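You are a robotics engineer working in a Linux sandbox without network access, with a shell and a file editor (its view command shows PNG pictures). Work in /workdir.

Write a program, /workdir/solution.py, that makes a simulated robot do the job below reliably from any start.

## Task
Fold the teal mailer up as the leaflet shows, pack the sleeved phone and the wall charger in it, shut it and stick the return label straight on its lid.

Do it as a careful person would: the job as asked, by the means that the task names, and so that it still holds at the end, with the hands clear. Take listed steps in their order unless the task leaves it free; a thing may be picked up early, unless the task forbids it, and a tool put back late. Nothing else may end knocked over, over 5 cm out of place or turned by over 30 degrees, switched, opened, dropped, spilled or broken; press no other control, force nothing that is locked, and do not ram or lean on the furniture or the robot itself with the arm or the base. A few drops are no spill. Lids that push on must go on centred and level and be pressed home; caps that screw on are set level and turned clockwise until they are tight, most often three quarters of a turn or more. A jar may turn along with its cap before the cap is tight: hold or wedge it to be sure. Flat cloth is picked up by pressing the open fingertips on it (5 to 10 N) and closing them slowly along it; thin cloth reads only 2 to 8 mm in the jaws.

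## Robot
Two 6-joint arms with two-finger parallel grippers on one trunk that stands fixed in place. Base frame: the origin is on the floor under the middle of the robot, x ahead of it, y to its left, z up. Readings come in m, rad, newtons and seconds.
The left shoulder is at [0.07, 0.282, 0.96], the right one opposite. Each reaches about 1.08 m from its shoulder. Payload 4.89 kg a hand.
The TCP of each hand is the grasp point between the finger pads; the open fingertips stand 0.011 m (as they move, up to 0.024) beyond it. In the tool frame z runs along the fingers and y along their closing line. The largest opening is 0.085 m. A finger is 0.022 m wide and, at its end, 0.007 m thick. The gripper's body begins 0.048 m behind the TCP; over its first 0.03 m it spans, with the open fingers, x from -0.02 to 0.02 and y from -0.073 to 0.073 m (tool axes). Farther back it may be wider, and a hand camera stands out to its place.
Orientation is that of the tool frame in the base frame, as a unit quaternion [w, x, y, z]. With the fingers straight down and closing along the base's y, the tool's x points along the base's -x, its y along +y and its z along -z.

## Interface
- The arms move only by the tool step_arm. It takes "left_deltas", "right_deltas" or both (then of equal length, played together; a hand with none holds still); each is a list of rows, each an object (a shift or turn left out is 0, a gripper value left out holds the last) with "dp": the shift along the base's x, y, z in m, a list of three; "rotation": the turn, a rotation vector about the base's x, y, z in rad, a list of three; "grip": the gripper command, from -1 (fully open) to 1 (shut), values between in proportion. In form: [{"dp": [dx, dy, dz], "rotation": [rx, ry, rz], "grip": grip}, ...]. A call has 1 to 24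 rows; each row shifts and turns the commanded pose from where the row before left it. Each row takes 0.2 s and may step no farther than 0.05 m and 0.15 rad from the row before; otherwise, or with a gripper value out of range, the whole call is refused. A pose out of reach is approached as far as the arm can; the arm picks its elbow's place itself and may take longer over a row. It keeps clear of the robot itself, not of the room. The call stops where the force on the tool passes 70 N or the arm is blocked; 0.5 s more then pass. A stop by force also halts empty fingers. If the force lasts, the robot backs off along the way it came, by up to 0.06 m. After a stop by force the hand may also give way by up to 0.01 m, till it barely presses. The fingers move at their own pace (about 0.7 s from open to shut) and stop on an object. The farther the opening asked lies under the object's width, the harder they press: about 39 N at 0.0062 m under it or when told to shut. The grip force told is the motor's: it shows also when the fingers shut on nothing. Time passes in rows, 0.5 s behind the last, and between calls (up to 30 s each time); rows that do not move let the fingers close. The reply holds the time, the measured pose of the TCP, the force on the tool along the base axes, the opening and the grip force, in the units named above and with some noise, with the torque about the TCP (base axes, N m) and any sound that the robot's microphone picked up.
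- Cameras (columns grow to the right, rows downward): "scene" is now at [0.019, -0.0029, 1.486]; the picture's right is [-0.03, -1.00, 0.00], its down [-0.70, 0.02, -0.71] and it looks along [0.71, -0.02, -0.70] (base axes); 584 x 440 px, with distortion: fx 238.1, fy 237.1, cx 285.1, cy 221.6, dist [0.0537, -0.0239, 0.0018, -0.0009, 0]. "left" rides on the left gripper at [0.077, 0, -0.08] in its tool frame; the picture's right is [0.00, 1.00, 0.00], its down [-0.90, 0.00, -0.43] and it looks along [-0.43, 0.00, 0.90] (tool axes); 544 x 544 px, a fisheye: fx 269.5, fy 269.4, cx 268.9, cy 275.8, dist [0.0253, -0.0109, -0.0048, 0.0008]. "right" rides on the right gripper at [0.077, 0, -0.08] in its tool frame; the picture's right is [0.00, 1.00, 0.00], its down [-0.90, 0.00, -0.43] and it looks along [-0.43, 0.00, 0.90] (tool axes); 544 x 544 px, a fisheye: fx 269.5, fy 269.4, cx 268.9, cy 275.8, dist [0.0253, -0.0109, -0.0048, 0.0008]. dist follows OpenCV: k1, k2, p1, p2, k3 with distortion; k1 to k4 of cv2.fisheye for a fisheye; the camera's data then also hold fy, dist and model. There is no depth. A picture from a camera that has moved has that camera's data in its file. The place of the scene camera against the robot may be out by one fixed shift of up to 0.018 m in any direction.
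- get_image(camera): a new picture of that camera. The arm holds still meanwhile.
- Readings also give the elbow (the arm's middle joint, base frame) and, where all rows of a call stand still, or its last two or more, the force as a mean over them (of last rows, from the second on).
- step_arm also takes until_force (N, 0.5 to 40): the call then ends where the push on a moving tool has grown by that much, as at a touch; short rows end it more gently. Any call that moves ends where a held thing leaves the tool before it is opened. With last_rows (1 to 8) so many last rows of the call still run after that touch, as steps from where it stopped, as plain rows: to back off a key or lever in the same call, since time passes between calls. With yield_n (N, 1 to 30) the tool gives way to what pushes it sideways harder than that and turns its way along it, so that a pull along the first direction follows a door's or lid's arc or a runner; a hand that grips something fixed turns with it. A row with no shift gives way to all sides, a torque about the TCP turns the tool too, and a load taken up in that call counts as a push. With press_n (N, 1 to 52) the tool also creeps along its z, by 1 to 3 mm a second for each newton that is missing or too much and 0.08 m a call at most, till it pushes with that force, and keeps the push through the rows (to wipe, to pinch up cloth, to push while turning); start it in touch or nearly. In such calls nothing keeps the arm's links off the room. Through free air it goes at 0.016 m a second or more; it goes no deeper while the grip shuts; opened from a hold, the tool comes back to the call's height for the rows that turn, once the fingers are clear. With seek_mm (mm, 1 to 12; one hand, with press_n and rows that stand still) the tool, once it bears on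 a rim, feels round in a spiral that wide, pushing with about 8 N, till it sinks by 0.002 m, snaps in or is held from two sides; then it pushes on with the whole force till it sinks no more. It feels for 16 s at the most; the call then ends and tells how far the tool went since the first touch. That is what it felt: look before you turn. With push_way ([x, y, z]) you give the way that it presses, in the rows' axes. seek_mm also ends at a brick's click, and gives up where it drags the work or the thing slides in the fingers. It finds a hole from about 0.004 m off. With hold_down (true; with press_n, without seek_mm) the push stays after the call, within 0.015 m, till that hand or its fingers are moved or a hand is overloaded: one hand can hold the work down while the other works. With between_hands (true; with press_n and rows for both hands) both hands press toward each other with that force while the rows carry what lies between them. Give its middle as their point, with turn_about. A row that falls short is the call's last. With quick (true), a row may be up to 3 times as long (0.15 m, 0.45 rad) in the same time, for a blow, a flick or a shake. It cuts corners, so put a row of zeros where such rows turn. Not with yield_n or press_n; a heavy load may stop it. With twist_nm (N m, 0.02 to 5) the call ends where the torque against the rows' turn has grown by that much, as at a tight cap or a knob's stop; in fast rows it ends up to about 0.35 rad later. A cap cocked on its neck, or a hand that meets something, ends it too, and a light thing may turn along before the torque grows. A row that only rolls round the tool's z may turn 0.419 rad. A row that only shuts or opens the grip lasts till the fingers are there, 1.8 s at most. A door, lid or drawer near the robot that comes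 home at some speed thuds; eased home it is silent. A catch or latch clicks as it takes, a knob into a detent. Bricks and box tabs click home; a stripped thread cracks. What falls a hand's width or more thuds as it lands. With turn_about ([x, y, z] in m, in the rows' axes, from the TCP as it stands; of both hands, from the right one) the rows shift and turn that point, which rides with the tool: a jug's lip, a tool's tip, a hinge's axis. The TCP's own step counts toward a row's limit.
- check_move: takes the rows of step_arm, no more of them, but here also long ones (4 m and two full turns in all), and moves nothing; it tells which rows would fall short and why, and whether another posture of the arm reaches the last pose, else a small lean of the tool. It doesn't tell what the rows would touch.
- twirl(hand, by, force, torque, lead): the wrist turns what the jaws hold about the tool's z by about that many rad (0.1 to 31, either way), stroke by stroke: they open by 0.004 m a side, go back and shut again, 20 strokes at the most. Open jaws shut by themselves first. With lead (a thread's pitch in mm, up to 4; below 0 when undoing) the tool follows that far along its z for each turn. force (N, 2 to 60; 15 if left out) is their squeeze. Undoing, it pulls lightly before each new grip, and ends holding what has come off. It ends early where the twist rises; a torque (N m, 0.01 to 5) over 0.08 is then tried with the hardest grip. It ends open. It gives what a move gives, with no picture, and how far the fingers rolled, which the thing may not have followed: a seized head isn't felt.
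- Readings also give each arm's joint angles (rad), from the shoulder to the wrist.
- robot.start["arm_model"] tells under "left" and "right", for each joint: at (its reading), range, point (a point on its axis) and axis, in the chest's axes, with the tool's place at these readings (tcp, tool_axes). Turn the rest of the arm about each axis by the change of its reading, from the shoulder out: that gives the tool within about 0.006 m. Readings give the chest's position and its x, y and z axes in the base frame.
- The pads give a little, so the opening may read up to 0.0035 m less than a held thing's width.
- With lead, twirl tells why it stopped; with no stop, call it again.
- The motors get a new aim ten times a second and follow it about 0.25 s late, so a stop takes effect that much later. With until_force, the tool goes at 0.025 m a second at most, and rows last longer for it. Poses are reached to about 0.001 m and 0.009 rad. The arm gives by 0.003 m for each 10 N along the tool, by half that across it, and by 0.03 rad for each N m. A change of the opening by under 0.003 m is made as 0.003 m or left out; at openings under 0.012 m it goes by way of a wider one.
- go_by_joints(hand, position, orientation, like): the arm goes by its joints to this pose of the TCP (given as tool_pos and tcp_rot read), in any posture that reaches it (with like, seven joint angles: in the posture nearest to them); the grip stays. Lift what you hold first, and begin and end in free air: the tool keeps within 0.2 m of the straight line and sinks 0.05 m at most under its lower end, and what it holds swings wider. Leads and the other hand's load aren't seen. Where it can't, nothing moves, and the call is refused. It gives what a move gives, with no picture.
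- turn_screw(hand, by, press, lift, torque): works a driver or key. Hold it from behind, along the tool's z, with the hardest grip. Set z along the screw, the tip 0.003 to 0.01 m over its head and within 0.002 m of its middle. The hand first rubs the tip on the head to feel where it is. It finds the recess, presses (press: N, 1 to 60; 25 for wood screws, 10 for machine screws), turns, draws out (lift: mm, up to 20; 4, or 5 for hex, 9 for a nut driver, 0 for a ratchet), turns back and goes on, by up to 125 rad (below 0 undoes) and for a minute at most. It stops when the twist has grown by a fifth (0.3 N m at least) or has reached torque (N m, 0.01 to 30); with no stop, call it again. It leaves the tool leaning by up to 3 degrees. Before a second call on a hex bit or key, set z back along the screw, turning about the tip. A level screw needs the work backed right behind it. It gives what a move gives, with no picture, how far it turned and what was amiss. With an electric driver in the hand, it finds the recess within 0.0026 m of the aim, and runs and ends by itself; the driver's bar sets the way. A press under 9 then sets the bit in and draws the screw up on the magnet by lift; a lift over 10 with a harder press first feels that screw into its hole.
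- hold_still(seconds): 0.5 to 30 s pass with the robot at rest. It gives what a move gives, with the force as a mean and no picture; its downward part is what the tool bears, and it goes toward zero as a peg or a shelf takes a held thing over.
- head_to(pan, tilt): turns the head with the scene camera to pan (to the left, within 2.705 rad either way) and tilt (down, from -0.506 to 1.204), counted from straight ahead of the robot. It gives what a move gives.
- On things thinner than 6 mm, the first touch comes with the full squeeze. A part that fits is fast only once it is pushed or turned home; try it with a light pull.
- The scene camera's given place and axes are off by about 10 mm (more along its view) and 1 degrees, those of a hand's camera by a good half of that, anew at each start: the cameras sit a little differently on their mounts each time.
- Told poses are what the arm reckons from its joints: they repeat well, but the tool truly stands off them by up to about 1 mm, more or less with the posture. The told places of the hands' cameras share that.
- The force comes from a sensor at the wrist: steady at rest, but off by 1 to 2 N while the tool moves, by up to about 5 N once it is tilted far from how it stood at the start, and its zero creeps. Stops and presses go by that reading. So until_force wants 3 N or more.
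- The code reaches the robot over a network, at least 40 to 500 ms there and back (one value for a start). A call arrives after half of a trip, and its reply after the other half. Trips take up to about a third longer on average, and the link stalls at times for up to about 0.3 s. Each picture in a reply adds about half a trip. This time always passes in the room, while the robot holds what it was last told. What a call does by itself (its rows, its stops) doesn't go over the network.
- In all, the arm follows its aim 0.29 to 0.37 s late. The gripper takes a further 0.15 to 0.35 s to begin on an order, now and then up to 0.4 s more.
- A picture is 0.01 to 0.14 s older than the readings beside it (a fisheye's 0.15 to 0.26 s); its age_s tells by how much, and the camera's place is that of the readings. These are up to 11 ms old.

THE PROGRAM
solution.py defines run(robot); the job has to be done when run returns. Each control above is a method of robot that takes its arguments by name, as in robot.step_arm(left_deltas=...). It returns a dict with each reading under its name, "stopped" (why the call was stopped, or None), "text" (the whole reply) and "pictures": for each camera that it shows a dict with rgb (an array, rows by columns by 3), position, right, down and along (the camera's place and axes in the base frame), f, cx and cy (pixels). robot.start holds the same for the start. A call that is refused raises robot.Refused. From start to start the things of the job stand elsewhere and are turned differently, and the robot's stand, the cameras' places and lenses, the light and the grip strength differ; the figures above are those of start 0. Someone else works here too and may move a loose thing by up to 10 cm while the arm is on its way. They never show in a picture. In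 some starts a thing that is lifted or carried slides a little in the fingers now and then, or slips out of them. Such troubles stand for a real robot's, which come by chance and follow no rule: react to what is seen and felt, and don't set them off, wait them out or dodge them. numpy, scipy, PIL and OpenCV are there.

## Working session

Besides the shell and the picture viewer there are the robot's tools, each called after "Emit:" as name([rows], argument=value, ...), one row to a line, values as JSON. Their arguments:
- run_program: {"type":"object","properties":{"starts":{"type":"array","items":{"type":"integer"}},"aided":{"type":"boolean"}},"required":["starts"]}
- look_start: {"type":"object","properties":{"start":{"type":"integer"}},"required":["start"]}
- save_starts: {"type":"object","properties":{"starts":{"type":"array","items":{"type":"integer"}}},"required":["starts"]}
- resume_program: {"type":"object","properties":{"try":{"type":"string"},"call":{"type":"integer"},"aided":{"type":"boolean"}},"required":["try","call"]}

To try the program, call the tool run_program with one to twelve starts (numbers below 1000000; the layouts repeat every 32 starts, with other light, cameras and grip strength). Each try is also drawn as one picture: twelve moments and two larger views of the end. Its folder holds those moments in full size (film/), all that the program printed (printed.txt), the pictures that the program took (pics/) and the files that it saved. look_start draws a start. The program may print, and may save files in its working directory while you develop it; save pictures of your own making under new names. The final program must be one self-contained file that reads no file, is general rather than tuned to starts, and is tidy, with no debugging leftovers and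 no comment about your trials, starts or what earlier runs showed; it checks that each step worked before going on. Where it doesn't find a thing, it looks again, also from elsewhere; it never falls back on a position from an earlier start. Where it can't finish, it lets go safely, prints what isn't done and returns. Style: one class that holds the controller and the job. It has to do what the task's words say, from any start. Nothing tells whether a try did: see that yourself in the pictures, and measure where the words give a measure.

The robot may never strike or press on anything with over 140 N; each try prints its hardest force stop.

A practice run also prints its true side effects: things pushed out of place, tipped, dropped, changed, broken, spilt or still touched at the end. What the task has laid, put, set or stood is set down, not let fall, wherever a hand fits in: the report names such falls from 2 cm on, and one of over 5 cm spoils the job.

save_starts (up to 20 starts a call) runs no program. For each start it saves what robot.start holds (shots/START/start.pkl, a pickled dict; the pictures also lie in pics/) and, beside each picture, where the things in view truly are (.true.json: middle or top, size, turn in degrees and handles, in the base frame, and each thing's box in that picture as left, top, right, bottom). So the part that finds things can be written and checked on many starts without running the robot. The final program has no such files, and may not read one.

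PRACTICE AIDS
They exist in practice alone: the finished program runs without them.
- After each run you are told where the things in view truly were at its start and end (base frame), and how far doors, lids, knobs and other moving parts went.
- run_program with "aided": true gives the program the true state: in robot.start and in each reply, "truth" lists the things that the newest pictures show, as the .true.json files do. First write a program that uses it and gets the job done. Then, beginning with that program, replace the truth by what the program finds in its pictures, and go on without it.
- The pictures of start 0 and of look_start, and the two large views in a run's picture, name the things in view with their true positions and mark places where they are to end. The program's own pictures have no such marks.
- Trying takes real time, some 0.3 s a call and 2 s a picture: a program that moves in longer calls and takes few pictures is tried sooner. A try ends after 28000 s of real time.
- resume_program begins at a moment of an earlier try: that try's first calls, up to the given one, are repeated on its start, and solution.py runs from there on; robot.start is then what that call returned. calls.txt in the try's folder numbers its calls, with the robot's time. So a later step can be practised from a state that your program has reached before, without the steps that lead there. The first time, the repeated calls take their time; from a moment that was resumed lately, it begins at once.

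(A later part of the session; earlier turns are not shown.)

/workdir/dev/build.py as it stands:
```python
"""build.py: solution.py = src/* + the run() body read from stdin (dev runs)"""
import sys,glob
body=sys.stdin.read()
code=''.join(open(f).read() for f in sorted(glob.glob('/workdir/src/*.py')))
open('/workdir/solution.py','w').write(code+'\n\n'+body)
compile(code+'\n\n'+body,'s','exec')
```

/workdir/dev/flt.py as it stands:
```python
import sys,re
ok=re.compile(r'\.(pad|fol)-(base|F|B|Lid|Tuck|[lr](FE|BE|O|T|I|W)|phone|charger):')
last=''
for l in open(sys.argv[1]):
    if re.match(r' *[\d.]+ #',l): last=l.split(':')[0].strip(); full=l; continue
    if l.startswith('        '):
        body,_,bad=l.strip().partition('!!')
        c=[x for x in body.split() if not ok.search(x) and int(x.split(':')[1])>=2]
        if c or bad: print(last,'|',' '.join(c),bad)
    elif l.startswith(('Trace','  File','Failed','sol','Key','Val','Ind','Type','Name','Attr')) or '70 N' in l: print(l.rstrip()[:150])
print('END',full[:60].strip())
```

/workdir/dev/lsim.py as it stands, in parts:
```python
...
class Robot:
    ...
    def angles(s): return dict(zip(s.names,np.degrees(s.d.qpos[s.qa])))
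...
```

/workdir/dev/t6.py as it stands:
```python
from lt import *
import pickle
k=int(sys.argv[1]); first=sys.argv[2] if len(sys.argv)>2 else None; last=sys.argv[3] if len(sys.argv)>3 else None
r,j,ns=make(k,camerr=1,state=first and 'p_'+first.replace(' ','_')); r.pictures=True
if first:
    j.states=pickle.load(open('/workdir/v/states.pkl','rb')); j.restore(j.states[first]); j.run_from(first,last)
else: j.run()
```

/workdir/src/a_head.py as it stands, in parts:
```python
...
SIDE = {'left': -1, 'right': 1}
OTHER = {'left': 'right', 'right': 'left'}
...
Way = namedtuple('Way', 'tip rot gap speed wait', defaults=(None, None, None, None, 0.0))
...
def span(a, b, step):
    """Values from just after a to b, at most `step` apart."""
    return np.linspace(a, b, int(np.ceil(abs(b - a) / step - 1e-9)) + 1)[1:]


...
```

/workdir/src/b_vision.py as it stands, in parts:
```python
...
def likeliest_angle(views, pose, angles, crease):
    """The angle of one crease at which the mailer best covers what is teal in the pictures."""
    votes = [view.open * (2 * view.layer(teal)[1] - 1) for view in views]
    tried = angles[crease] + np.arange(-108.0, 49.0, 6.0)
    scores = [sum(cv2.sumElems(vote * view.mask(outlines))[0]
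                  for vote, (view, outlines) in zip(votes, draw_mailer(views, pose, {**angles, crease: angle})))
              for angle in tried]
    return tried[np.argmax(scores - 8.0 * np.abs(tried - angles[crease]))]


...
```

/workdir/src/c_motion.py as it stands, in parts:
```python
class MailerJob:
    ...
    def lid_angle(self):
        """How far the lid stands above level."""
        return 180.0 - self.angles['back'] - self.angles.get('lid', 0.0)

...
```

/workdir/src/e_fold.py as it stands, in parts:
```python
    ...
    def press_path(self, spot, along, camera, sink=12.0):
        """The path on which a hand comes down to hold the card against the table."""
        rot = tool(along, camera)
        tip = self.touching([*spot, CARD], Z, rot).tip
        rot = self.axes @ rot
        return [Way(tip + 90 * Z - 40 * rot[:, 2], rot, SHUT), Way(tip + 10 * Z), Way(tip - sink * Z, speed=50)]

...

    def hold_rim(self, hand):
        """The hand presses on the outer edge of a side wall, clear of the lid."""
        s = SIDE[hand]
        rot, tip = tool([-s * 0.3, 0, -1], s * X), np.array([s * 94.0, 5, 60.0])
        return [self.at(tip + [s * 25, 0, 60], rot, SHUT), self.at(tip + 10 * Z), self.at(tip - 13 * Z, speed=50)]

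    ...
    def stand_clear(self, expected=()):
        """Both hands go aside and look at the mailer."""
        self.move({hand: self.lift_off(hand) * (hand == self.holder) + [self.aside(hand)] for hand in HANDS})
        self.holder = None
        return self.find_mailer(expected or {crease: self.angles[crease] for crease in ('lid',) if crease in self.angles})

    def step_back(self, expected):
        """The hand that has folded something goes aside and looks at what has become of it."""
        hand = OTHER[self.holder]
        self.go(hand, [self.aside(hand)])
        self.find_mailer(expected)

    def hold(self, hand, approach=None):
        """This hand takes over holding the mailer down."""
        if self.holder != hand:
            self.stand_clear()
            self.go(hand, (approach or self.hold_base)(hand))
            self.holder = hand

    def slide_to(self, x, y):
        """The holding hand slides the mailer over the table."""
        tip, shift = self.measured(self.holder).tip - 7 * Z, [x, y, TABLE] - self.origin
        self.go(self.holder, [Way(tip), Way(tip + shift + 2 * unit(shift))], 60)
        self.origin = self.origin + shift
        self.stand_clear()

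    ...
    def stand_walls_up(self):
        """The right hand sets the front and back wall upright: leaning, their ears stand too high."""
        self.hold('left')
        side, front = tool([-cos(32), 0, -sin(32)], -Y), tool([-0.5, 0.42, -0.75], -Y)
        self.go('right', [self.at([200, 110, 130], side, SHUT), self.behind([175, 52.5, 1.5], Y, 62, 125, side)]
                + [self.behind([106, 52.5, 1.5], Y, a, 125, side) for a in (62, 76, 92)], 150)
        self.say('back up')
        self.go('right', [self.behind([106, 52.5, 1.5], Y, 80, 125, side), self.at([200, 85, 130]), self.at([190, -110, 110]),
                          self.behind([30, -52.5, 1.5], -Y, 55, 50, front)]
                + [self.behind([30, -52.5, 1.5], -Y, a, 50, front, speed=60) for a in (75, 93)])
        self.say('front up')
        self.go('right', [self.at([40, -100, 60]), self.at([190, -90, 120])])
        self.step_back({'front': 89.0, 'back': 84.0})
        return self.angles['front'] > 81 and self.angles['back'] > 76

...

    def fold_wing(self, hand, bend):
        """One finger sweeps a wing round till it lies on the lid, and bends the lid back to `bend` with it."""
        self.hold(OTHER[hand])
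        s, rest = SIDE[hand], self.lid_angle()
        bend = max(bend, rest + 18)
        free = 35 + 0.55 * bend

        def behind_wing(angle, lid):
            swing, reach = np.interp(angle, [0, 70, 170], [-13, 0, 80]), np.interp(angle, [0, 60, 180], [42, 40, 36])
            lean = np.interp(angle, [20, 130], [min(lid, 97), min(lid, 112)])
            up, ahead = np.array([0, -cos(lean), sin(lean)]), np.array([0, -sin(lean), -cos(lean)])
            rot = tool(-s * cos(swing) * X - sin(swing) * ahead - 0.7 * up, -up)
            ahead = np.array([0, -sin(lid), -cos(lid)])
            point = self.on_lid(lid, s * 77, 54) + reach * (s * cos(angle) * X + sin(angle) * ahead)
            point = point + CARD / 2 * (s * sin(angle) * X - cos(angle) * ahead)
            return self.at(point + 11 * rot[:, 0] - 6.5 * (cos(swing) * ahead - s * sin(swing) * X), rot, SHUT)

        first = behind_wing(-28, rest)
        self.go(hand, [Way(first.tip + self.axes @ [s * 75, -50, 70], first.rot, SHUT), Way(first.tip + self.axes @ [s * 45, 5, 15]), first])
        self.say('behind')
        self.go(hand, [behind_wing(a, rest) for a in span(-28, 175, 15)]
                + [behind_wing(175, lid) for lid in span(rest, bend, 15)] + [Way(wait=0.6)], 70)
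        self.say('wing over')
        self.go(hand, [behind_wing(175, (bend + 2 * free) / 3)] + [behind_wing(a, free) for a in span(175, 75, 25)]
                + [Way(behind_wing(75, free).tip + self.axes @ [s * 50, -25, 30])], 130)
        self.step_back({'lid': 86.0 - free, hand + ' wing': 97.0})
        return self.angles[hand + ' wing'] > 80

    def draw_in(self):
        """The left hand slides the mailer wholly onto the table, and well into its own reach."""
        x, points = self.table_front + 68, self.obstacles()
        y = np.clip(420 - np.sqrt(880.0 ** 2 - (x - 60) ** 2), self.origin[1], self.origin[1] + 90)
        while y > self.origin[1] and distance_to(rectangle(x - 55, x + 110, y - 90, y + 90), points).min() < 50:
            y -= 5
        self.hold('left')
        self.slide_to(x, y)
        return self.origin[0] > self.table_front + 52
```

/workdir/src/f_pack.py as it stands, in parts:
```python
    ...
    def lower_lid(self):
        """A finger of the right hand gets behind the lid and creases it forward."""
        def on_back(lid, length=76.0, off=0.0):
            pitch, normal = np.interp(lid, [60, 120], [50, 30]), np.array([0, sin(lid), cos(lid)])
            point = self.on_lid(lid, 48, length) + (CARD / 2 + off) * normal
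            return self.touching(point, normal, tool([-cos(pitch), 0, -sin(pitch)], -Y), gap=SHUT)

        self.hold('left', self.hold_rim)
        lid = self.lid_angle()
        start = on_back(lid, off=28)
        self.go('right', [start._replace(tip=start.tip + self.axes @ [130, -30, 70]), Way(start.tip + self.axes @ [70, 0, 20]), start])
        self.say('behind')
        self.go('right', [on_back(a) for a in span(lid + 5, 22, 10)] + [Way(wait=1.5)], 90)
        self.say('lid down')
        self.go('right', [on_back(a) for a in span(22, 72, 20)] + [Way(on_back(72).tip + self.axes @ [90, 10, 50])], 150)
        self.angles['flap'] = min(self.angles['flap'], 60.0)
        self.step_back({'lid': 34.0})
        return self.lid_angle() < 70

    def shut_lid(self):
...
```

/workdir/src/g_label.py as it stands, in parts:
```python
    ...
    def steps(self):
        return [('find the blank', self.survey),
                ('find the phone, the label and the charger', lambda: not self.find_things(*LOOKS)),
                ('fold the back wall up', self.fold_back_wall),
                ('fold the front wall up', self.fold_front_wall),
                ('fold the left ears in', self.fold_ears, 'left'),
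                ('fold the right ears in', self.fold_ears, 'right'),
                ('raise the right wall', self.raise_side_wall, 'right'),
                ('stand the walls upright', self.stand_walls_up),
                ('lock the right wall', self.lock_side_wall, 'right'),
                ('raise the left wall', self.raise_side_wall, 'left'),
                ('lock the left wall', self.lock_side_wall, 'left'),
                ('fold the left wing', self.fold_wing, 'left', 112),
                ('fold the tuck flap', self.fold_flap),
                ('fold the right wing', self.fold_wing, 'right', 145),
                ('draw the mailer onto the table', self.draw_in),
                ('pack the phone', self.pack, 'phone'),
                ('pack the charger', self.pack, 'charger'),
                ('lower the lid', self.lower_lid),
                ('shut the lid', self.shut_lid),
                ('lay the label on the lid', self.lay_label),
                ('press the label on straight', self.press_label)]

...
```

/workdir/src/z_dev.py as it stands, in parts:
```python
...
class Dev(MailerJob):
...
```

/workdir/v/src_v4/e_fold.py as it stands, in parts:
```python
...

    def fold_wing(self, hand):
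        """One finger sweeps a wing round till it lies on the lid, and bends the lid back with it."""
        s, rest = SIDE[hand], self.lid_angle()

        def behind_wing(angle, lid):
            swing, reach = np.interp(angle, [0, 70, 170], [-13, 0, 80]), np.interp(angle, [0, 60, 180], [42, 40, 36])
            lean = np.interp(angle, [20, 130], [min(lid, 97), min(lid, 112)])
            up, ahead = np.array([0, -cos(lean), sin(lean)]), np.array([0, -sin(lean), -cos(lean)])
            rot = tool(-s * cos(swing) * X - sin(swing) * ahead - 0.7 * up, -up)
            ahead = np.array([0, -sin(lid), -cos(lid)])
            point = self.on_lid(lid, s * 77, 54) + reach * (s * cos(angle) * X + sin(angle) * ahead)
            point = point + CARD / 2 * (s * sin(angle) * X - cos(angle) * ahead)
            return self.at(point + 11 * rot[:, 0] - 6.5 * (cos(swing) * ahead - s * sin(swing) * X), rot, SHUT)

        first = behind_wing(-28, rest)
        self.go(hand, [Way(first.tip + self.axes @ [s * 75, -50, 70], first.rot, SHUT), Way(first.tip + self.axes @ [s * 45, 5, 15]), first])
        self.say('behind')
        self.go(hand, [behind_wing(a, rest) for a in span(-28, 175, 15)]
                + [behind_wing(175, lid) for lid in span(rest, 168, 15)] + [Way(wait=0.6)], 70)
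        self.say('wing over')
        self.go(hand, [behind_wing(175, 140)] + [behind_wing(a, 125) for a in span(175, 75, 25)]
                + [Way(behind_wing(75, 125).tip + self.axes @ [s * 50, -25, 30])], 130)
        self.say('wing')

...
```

```bash
cd /workdir; python3 - <<'E'
p='src/e_fold.py'; s=open(p).read()
s=s.replace('''    def hold_rim(''','''    def hold_near(self, hand):
        """The hand holds the base with its knuckles in front of the wings."""
        s = SIDE[hand]
        return self.press_path([s * 18, -6], [-s * 0.25, 0.2, -1], -Y, 14)

    def hold_rim(''')
s=s.replace('''        self.hold('left')
        lid, found''','''        self.hold('left', self.hold_near)
        lid, found''')
s=s.replace('''    def fold_wing(self, hand, bend):
        """One finger sweeps a wing round till it lies on the lid, and bends the lid back to `bend` with it."""
        self.hold(OTHER[hand])
        s, rest = SIDE[hand], self.lid_angle()
        bend = max(bend, rest + 18)
        free = 35 + 0.55 * bend
''','''    def fold_wing(self, hand):
        """One finger sweeps a wing round till it lies on the lid, and bends the lid back with it."""
        self.hold(OTHER[hand], self.hold_near)
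        s, rest = SIDE[hand], self.lid_angle()
        bend, free = max(142.0, rest + 12), 113.0
''')
s=s.replace("{'lid': 86.0 - free, hand","{'lid': -28.0, hand")
s=s.replace('''        """The left hand slides the mailer wholly onto the table, and well into its own reach."""''','''        """The right hand slides the mailer wholly onto the table, and well into the reach of the left one."""''')
s=s.replace("        self.hold('left')\n        self.slide_to(x, y)","        self.hold('right', self.hold_near)\n        self.slide_to(x, y)")
open(p,'w').write(s)
p='src/g_label.py'; s=open(p).read()
s=s.replace('''                ('fold the left wing', self.fold_wing, 'left', 112),
''','').replace('''self.fold_wing, 'right', 145),
''','''self.fold_wing, 'right'),
                ('fold the left wing', self.fold_wing, 'left'),
''')
open(p,'w').write(s)
p='src/b_vision.py'; s=open(p).read()
s=s.replace("np.arange(-108.0, 49.0, 6.0)","np.arange(-108.0, 25.0, 6.0)")
open(p,'w').write(s)
E
cat > dev/sh.sh <<'E'
grep -E "saw|---|While|Not done|Error|File|line |grip |The mailer" $1 | sed -E 's/ l\(.*//' | cut -c1-170
E
cd dev; time python3 t6.py 20 > ../v/l.txt 2>&1; sh sh.sh ../v/l.txt | tail -n +32 | head -70; python3 flt.py ../v/l.txt | head -20
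```

```text
      saw mailer q0.84 [l] err [ 0.6 -0.8] -0.4 left outer 89(89)
263.3 #139 --- fold the tuck flap:  box(-0 1 y0 t0)
      saw mailer q0.84 [lr] err [ 0.2 -0.9] 0.0 
      saw mailer q0.60 [r] err [ 0.2 -2.1] 0.7 lid -13(-29) flap 22(42)
284.0 #151 --- fold the right wing: F=87 Lid=-29 Tuck=42 box(-0 2 y-1 t9)
      saw mailer q0.20 [r] err [  5.2 -12.2] -8.9 lid -2(-16) right wing 97(70)
      saw mailer q0.33 [r] err [-11.4   6.7] 12.0 lid -28(-16) right wing 62(70)
      saw mailer q0.11 [r] err [-47.2  31.3] -73.6 lid -29(-16) right wing 97(70)
While trying to fold the right wing: the mailer is not where or as it should be
302.5 #159 --- fold the right wing:  box(-13 8 y9 t0)
      saw mailer q0.55 [lr] err [ 0.5 -1.5] -0.9 lid -12(-20)
      saw mailer q0.49 [r] err [-3.  -1.7] 1.1 lid -6(-25) right wing 97(92)
      saw mailer q0.23 [r] err [-15.7   9.9] 16.3 lid -30(-25) right wing 97(92)
      saw mailer q0.45 [r] err [-9.4 -1.3] 1.4 lid -30(-25) right wing 97(92)
While trying to fold the right wing: the mailer is not where or as it should be
328.5 #172 --- fold the right wing:  box(-7 3 y2 t0)
      saw mailer q0.63 [lr] err [ 0.1 -1.2] -0.2 lid -21(-26)
      saw mailer q0.73 [r] err [-0.4 -1.2] 0.4 lid -23(-27) right wing 97(93)
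351.1 #184 --- fold the left wing: Lid=-27 rW=93 box(0 1 y-0 t1)
      saw mailer q0.65 [lr] err [ 0.2 -1.1] -0.0 lid -21(-27)
      saw mailer q0.64 [l] err [ 0.3 -1.1] 0.6 lid -16(-26) left wing 97(89)
374.9 #196 --- draw the mailer onto the table: Lid=-26 lW=89 rW=92 box(-0 1 y-1 t0)
      saw mailer q0.67 [lr] err [ 0. -1.] 0.1 lid -11(-21)
381.8 #201 --- pack the phone: Lid=-21 lW=88 box(-0 1 y-0 t0)
      saw phone q0.94 [l] err [ 0.2 -0.6] 0.2
      saw label q1.00 [l] err [0.4 0.2] 0.1
      saw charger q0.75 [l] err [-13.   -1.7] 2.5
385.1 #204 grip phone margin 39 lean 14 gap 83:  box(-0 1 y-0 t0)
      saw phone q0.77 [l] err [-1.3 -0.6] 0.1
      saw mailer q0.67 [r] err [-0.4 -0.6] 0.8 
      saw mailer q0.65 [lr] err [ 0.1 -0.9] 0.2 lid -15(-23)
      saw phone q0.79 [lr] err [ 1.3 -0.4] -0.1
406.9 #222 --- pack the charger: lW=87 box(-0 1 y-0 t0)
      saw label q1.00 [l] err [0.4 0.2] 0.2
      saw charger q0.72 [l] err [-13.1  -1.5] 2.4
410.2 #225 grip charger margin -3 lean 12 gap 50:  box(-0 1 y-0 t0)
      saw charger q0.75 [l] err [ 0.3 -0.8] 4.8
419.9 #232 grip charger margin -8 lean 12 gap 50:  box(-0 1 y-0 t0)
      saw charger q0.72 [l] err [-7.8 -1.4] 1.2
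429.4 #239 grip charger margin 21 lean 0 gap 60: lW=86 rW=90 box(-0 1 y-0 t0) charg(-288 164 11 y87 t0)
      saw charger q0.75 [l] err [ 0.2 -0.8] -0.6
      saw mailer q0.64 [r] err [-0.5 -0.6] 0.9 
      saw mailer q0.65 [lr] err [ 0.1 -1.4] 0.1 lid -13(-23)
      saw charger q0.54 [lr] err [-0.   0.1] -2.3
451.6 #257 --- lower the lid:  box(-0 1 y-0 t0)
      saw mailer q0.66 [lr] err [-0.1 -1. ] 0.1 lid -13(-23)
      saw mailer q0.82 [r] err [-0.9 -0.5] 0.8 lid 31(27)
469.8 #268 --- shut the lid: Lid=27 lW=89 box(1 0 y-1 t0) phone(0 -2 11 y1 t0) charg(1 12 30 y89 t0)
      saw mailer q0.84 [lr] err [-0.1 -1.7] -0.0 lid 47(46)
486.9 #276 --- shut the lid: F=87 Lid=46 Tuck=42 lW=89 rW=93 box(0 2 y0 t0) phone(-0 -2 11 y2 t0) charg(0 10 31 y90 t0)
      saw mailer q0.84 [lr] err [ 0.3 -1.2] 0.0 lid 47(45)
      saw mailer q0.85 [lr] err [-0.  -1.4] -0.1 lid 98(91)
509.3 #289 --- lay the label on the lid: lI=89 box(0 1 y0 t0)
      saw label q1.00 [l] err [0.4 0.2] 0.2
      saw label q1.00 [l] err [-0.2 -0.7] 0.0
      saw mailer q0.68 [r] err [-0.5 -4.1] -0.2 
      saw held label q0.00 [r] [0. 0. 0.]
527.5 #302 --- lay the label on the lid:  box(0 3 y0 t0)
      saw label q1.00 [l] err [0.4 0.2] 0.2
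      saw label q1.00 [l] err [-0.2 -0.7] 0.0
      saw mailer q0.68 [r] err [-0.6 -4.3] -0.3 
      saw held label q0.00 [r] [0. 0. 0.]
546.8 #315 --- lay the label on the lid: Lid=88 box(0 3 y0 t0)
      saw label q1.00 [l] err [0.4 0.2] 0.2
      saw label q1.00 [l] err [-0.2 -0.7] 0.0
      saw mailer q0.65 [r] err [-0.5 -4.7] -0.1 
      saw held label q0.00 [r] [0. 0. 0.]
566.0 #328 --- lay the label on the lid: Lid=87 box(0 4 y0 t0)
      saw label q1.00 [l] err [0.4 0.2] 0.2
      saw label q1.00 [l] err [-0.2 -0.7] 0.0
66.7 #45 on wall | r.link-rW:4 
115.0 #65 over | l.body-lW:6 
123.0 #67 over | l.link-lFE:3 
275.1 #146 forked | l.outer-lT:12 l.outer-lI:10 
278.3 #147 flap over | l.outer-lT:5 l.outer-lI:4 
284.0 #151 --- fold the right wing | l.outer-lT:6 l.outer-lI:4 
286.8 #152 behind | l.outer-lT:4 l.outer-lI:3 
293.4 #154 wing over | l.outer-lT:3 l.outer-lI:2 
312.8 #165 behind | l.outer-lI:10 l.outer-lT:11 
319.4 #167 wing over | l.outer-lT:4 l.outer-lI:4 
328.5 #172 resync left [ 0.4 -2.5 11.4] | l.outer-lT:2 
338.4 #178 behind | l.outer-lI:9 l.outer-lT:10 
345.0 #180 wing over | l.outer-lT:3 l.outer-lI:3 
351.1 #184 --- fold the left wing | l.outer-lT:2 
362.4 #190 behind | r.outer-rI:11 r.outer-rT:12 
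368.8 #192 wing over | r.outer-rT:8 r.outer-rI:5 
END 581.5 #338 peeled:  box(0 4 y0 t0) l(-223 199 120)F(0 0 0)w0
real	1m17.851s
user	1m17.403s
sys	0m0.647s
```

```bash
cd /workdir; python3 - <<'E'
p='src/e_fold.py'; s=open(p).read()
s=s.replace("self.press_path([s * 18, -6], [-s * 0.25, 0.2, -1], -Y, 14)","self.press_path([s * 4, -6], [-s * 0.22, 0.2, -1], -Y, 14)")
s=s.replace("        self.hold('left', self.hold_near)\n        lid, found","        self.hold('left')\n        lid, found")
open(p,'w').write(s)
p='src/f_pack.py'; s=open(p).read()
s=s.replace('''        return self.lid_angle() < 7
''','''        if self.lid_angle() > 7:
            return False
        self.angles.update(back=90.0, lid=91.0, flap=88.0)
        return True
''')
open(p,'w').write(s)
E
grep -A26 "^469.8" v/l.txt | sed -E 's/phone\([^)]*\)|charg\([^)]*\)//g' | cut -c1-200
```

```text
469.8 #268 --- shut the lid: Lid=27 lW=89 box(1 0 y-1 t0)   l(-98 6 56)F(-4 0 24)w1 r(101 -39 266)F(0 0 0)w2
        r.pad-Lid:2 l.pad-lT:8 l.pad-lO:9
473.4 #269 astride: Lid=45 Tuck=60 box(2 1 y-1 t0) l(-98 6 55)F(-4 0 21)w1 r(0 -27 117)F(0 -0 1)w52
        l.pad-lO:8 r.pad-Tuck:2
476.2 #270 entered: Lid=69 Tuck=86 lW=92 rW=92 box(1 19 y-0 t0)   l(-100 6 44)F(0 0 0)w1 r(0 -28 78)F(-0 -2 3)w35
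        r.pad-Tuck:4 l.pad-lO:9 r.pad-Lid:2
481.4 #271 shut: Lid=86 Tuck=22 lW=94 rW=94 box(1 19 y-0 t0) l(-100 6 44)F(0 0 0)w1 r(-0 -47 55)F(-0 -2 15)w56
        r.pad-Tuck:3 r.pad-Lid:8
      saw mailer q0.84 [lr] err [-0.1 -1.7] -0.0 lid 47(46)
486.9 #276 --- shut the lid: F=87 Lid=46 Tuck=42 lW=89 rW=93 box(0 2 y0 t0)   l(-106 -57 264)F(0 0 0)w2 r(104 -57 266)F(0 0 0)w2
        r.pad-Lid:7 r.pad-Tuck:1
      saw mailer q0.84 [lr] err [ 0.3 -1.2] 0.0 lid 47(45)
495.8 #282 astride: F=86 Lid=50 Tuck=46 box(2 1 y-0 t0)   l(-94 5 57)F(-5 -0 27)w1 r(0 -26 116)F(0 0 1)w52
        l.pad-lT:7 r.pad-Tuck:0
498.6 #283 entered: Lid=72 Tuck=112 lW=92 box(3 3 y1 t0)   l(-93 6 57)F(-5 1 26)w1 r(1 -30 76)F(1 -5 2)w35
        r.pad-Tuck:7 l.pad-lT:7
503.8 #284 shut: Lid=91 Tuck=88 lI=90 lW=95 rW=95 box(5 3 y1 t0)   l(-93 6 57)F(-5 0 25)w1 r(1 -49 49)F(1 -1 3)w55
        r.pad-Tuck:5 l.pad-lT:7 r.pad-Lid:3
      saw mailer q0.85 [lr] err [-0.  -1.4] -0.1 lid 98(91)
509.3 #289 --- lay the label on the lid: lI=89 box(0 1 y0 t0) l(-111 -46 264)F(0 0 0)w2 r(99 -48 266)F(0 0 0)w2
        r.pad-Lid:3 l.pad-lT:5
      saw label q1.00 [l] err [0.4 0.2] 0.2
      saw label q1.00 [l] err [-0.2 -0.7] 0.0
519.1 #296 at label: Lid=90 box(0 1 y0 t0) l(-225 188 52)F(0 0 0)w32 r(99 -48 266)F(0 0 0)w2
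        
520.8 #298 pinched: Tuck=89 box(0 1 y0 t0) l(-225 188 56)F(0 0 0)w0 r(99 -48 266)F(0 0 0)w2
        
```

```bash
cd /workdir; sed -i 's/np.array(\[s \* 94.0, 5, 60.0\])/np.array([s * 93.0, 5, 60.0])/' src/e_fold.py; cat > v/body.py <<'E'
def run(robot):
    import sys,traceback
    out=sys.stdout; sys.stdout=open('log.txt','w',buffering=1)
    try: Dev(robot).run()
    except Exception: traceback.print_exc(file=sys.stdout); out.write('exception\n')
    sys.stdout=out; print(open('log.txt').read().split('\n')[-2][:200])
E
python3 dev/build.py < v/body.py; cd dev; python3 t6.py 11 > ../v/l.txt 2>&1; sh sh.sh ../v/l.txt | tail -n +30 | head -52; python3 flt.py ../v/l.txt | head -20
```

```text
      saw mailer q0.86 [l] err [ 0.2 -1. ] -0.2 left outer 39(40) left top 36(32) left inner 13(12)
254.7 #131 --- lock the left wall: F=88 lO=40 lT=32 lI=12 box(-1 2 y0 t0)
      saw mailer q0.86 [l] err [ 0.2 -0.9] -0.5 left outer 89(89)
274.3 #141 --- fold the tuck flap:  box(-0 1 y0 t0)
      saw mailer q0.87 [lr] err [-0.1 -0.9] 0.1 
      saw mailer q0.89 [r] err [-0.1 -1.2] 0.2 lid -26(-26) flap 46(49)
293.8 #153 --- fold the right wing: Lid=-26 Tuck=49 box(1 2 y0 t0)
      saw mailer q0.80 [r] err [-0.  -2.9] -1.6 lid -21(-25) right wing 97(82)
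308.9 #160 --- fold the left wing: F=87 Lid=-25 Tuck=50 rW=82 box(-0 3 y2 t0)
      saw mailer q0.84 [lr] err [-0.1 -0.9] 0.1 lid -24(-25)
      saw mailer q0.69 [l] err [ 0.1 -2.1] 1.2 lid -19(-23) left wing 97(73)
331.5 #172 --- draw the mailer onto the table: Lid=-23 lW=73 rW=81 box(-0 2 y-1 t0)
      saw mailer q0.80 [lr] err [-0. -1.] 0.3 lid -20(-21)
338.4 #177 --- pack the phone: Lid=-21 lW=72 box(0 1 y-0 t0)
      saw phone q0.99 [l] err [ 0.3 -0.4] -0.3
      saw label q1.00 [l] err [ 0.4 -0.1] 0.1
      saw charger q0.44 [l] err [ 452.3 -289.3] 74.7
      saw charger q0.53 [l] err [ 3.2 57.1] 69.0
341.9 #180 grip phone margin 39 lean 14 gap 83:  box(0 1 y-0 t0)
      saw phone q0.75 [l] err [-1.5 -0.4] 0.2
      saw mailer q0.80 [r] err [-0.7 -0.6] 0.8 
      saw mailer q0.80 [lr] err [ 0.1 -0.8] 0.3 lid -21(-23)
      saw phone q0.83 [lr] err [ 1.3 -0.6] -0.2
364.3 #198 --- pack the charger:  box(-0 1 y-0 t0)
      saw label q1.00 [l] err [ 0.4 -0.2] 0.0
      saw charger q0.50 [l] err [ 455.5 -276.4] 73.9
      saw charger q0.53 [l] err [ 3.3 57.2] 69.1
      saw charger q0.50 [l] err [ 412.1 -403.6] -11.6
      saw charger q0.53 [l] err [-18.9 -20.8] -0.0
      saw charger q0.53 [l] err [ 443.9 -329.7] 88.3
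      saw charger q0.63 [l] err [ -0.5 -16.1] -6.6
375.4 #207 grip charger margin -28 lean 32 gap 60: lW=70 box(-0 1 y-0 t0)
      saw charger q0.55 [l] err [ -8.7 -15.1] 0.7
      saw charger q0.53 [l] err [ 3.3 57.2] 69.1
      saw charger q0.55 [l] err [-18.4 -20.6] -3.7
      saw charger q0.53 [l] err [-18.4 -20.9] 0.1
      saw charger q0.69 [l] err [ -9.5 -15.5] -5.0
390.9 #219 grip charger margin -23 lean 32 gap 60: F=86 Tuck=47 rW=79 box(-0 1 y-0 t0)
      saw charger q0.55 [l] err [-12.5  -9.6] 80.5
      saw charger q0.53 [l] err [ 3.3 57.1] 69.2
      saw charger q0.55 [l] err [-18.3 -20.8] -3.0
      saw charger q0.55 [l] err [-18.5 -20.9] 0.2
      saw charger q0.67 [l] err [-10.  -15.6] 0.3
407.3 #231 grip charger margin -15 lean 32 gap 60: lW=69 box(-0 1 y-0 t0)
      saw charger q0.50 [l] err [9.4 0.2] 31.9
      saw charger q0.51 [l] err [-208.4  516.9] 36.7
      saw charger q0.42 [l] err [22.8  2.6] 21.5
      saw charger q0.42 [l] err [26.  12.1] -32.7
      saw charger q0.62 [l] err [31.7  9.9] 43.7
425.4 #244 grip charger margin -5 lean 24 gap 46: Tuck=48 box(-0 1 y-0 t0)
      saw charger q0.56 [l] err [26.4 15.1] 51.8
      saw charger q0.53 [l] err [ 7.6 -0.6] 33.9
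87.1 #57 on wall | r.link-rW:4 
143.6 #79 over | l.link-lFE:3 
164.6 #90 over | r.body-rW:3 
490.7 #304 at charger | l.fol-block:5 
494.4 #306 --- pack the charger |   left stretch 0.99
521.4 #327 at charger |   left stretch 0.99
522.5 #328 gripped |   left stretch 0.99
523.9 #329 lifted |   left stretch 0.99
527.9 #330 beside |   left stretch 0.99
552.2 #347 lid down | r.link-Lid:4 l.link-lW:6 r.link-Tuck:3 
575.2 #359 lid down | r.link-Lid:3 l.outer-lW:7 r.link-Tuck:3 l.palm-lW:3 
END 586.2 #368 --- lower the lid: rW=81 box(146 -29 y128 t88) l(
```

```bash
cd /workdir; python3 - <<'E'
p='src/e_fold.py'; s=open(p).read()
s=s.replace("self.step_back({'lid': -28.0, hand + ' wing': 97.0})","self.stand_clear({'lid': -28.0, hand + ' wing': 95.0})")
s=s.replace("for lid in span(rest, bend, 15)] + [Way(wait=0.6)]","for lid in span(rest, bend, 15)] + [Way(wait=1.4)]")
s=s.replace("return self.angles[hand + ' wing'] > 80","return self.angles[hand + ' wing'] > 82")
open(p,'w').write(s)
E
python3 dev/build.py < v/body.py
```

```text
(no output)
```

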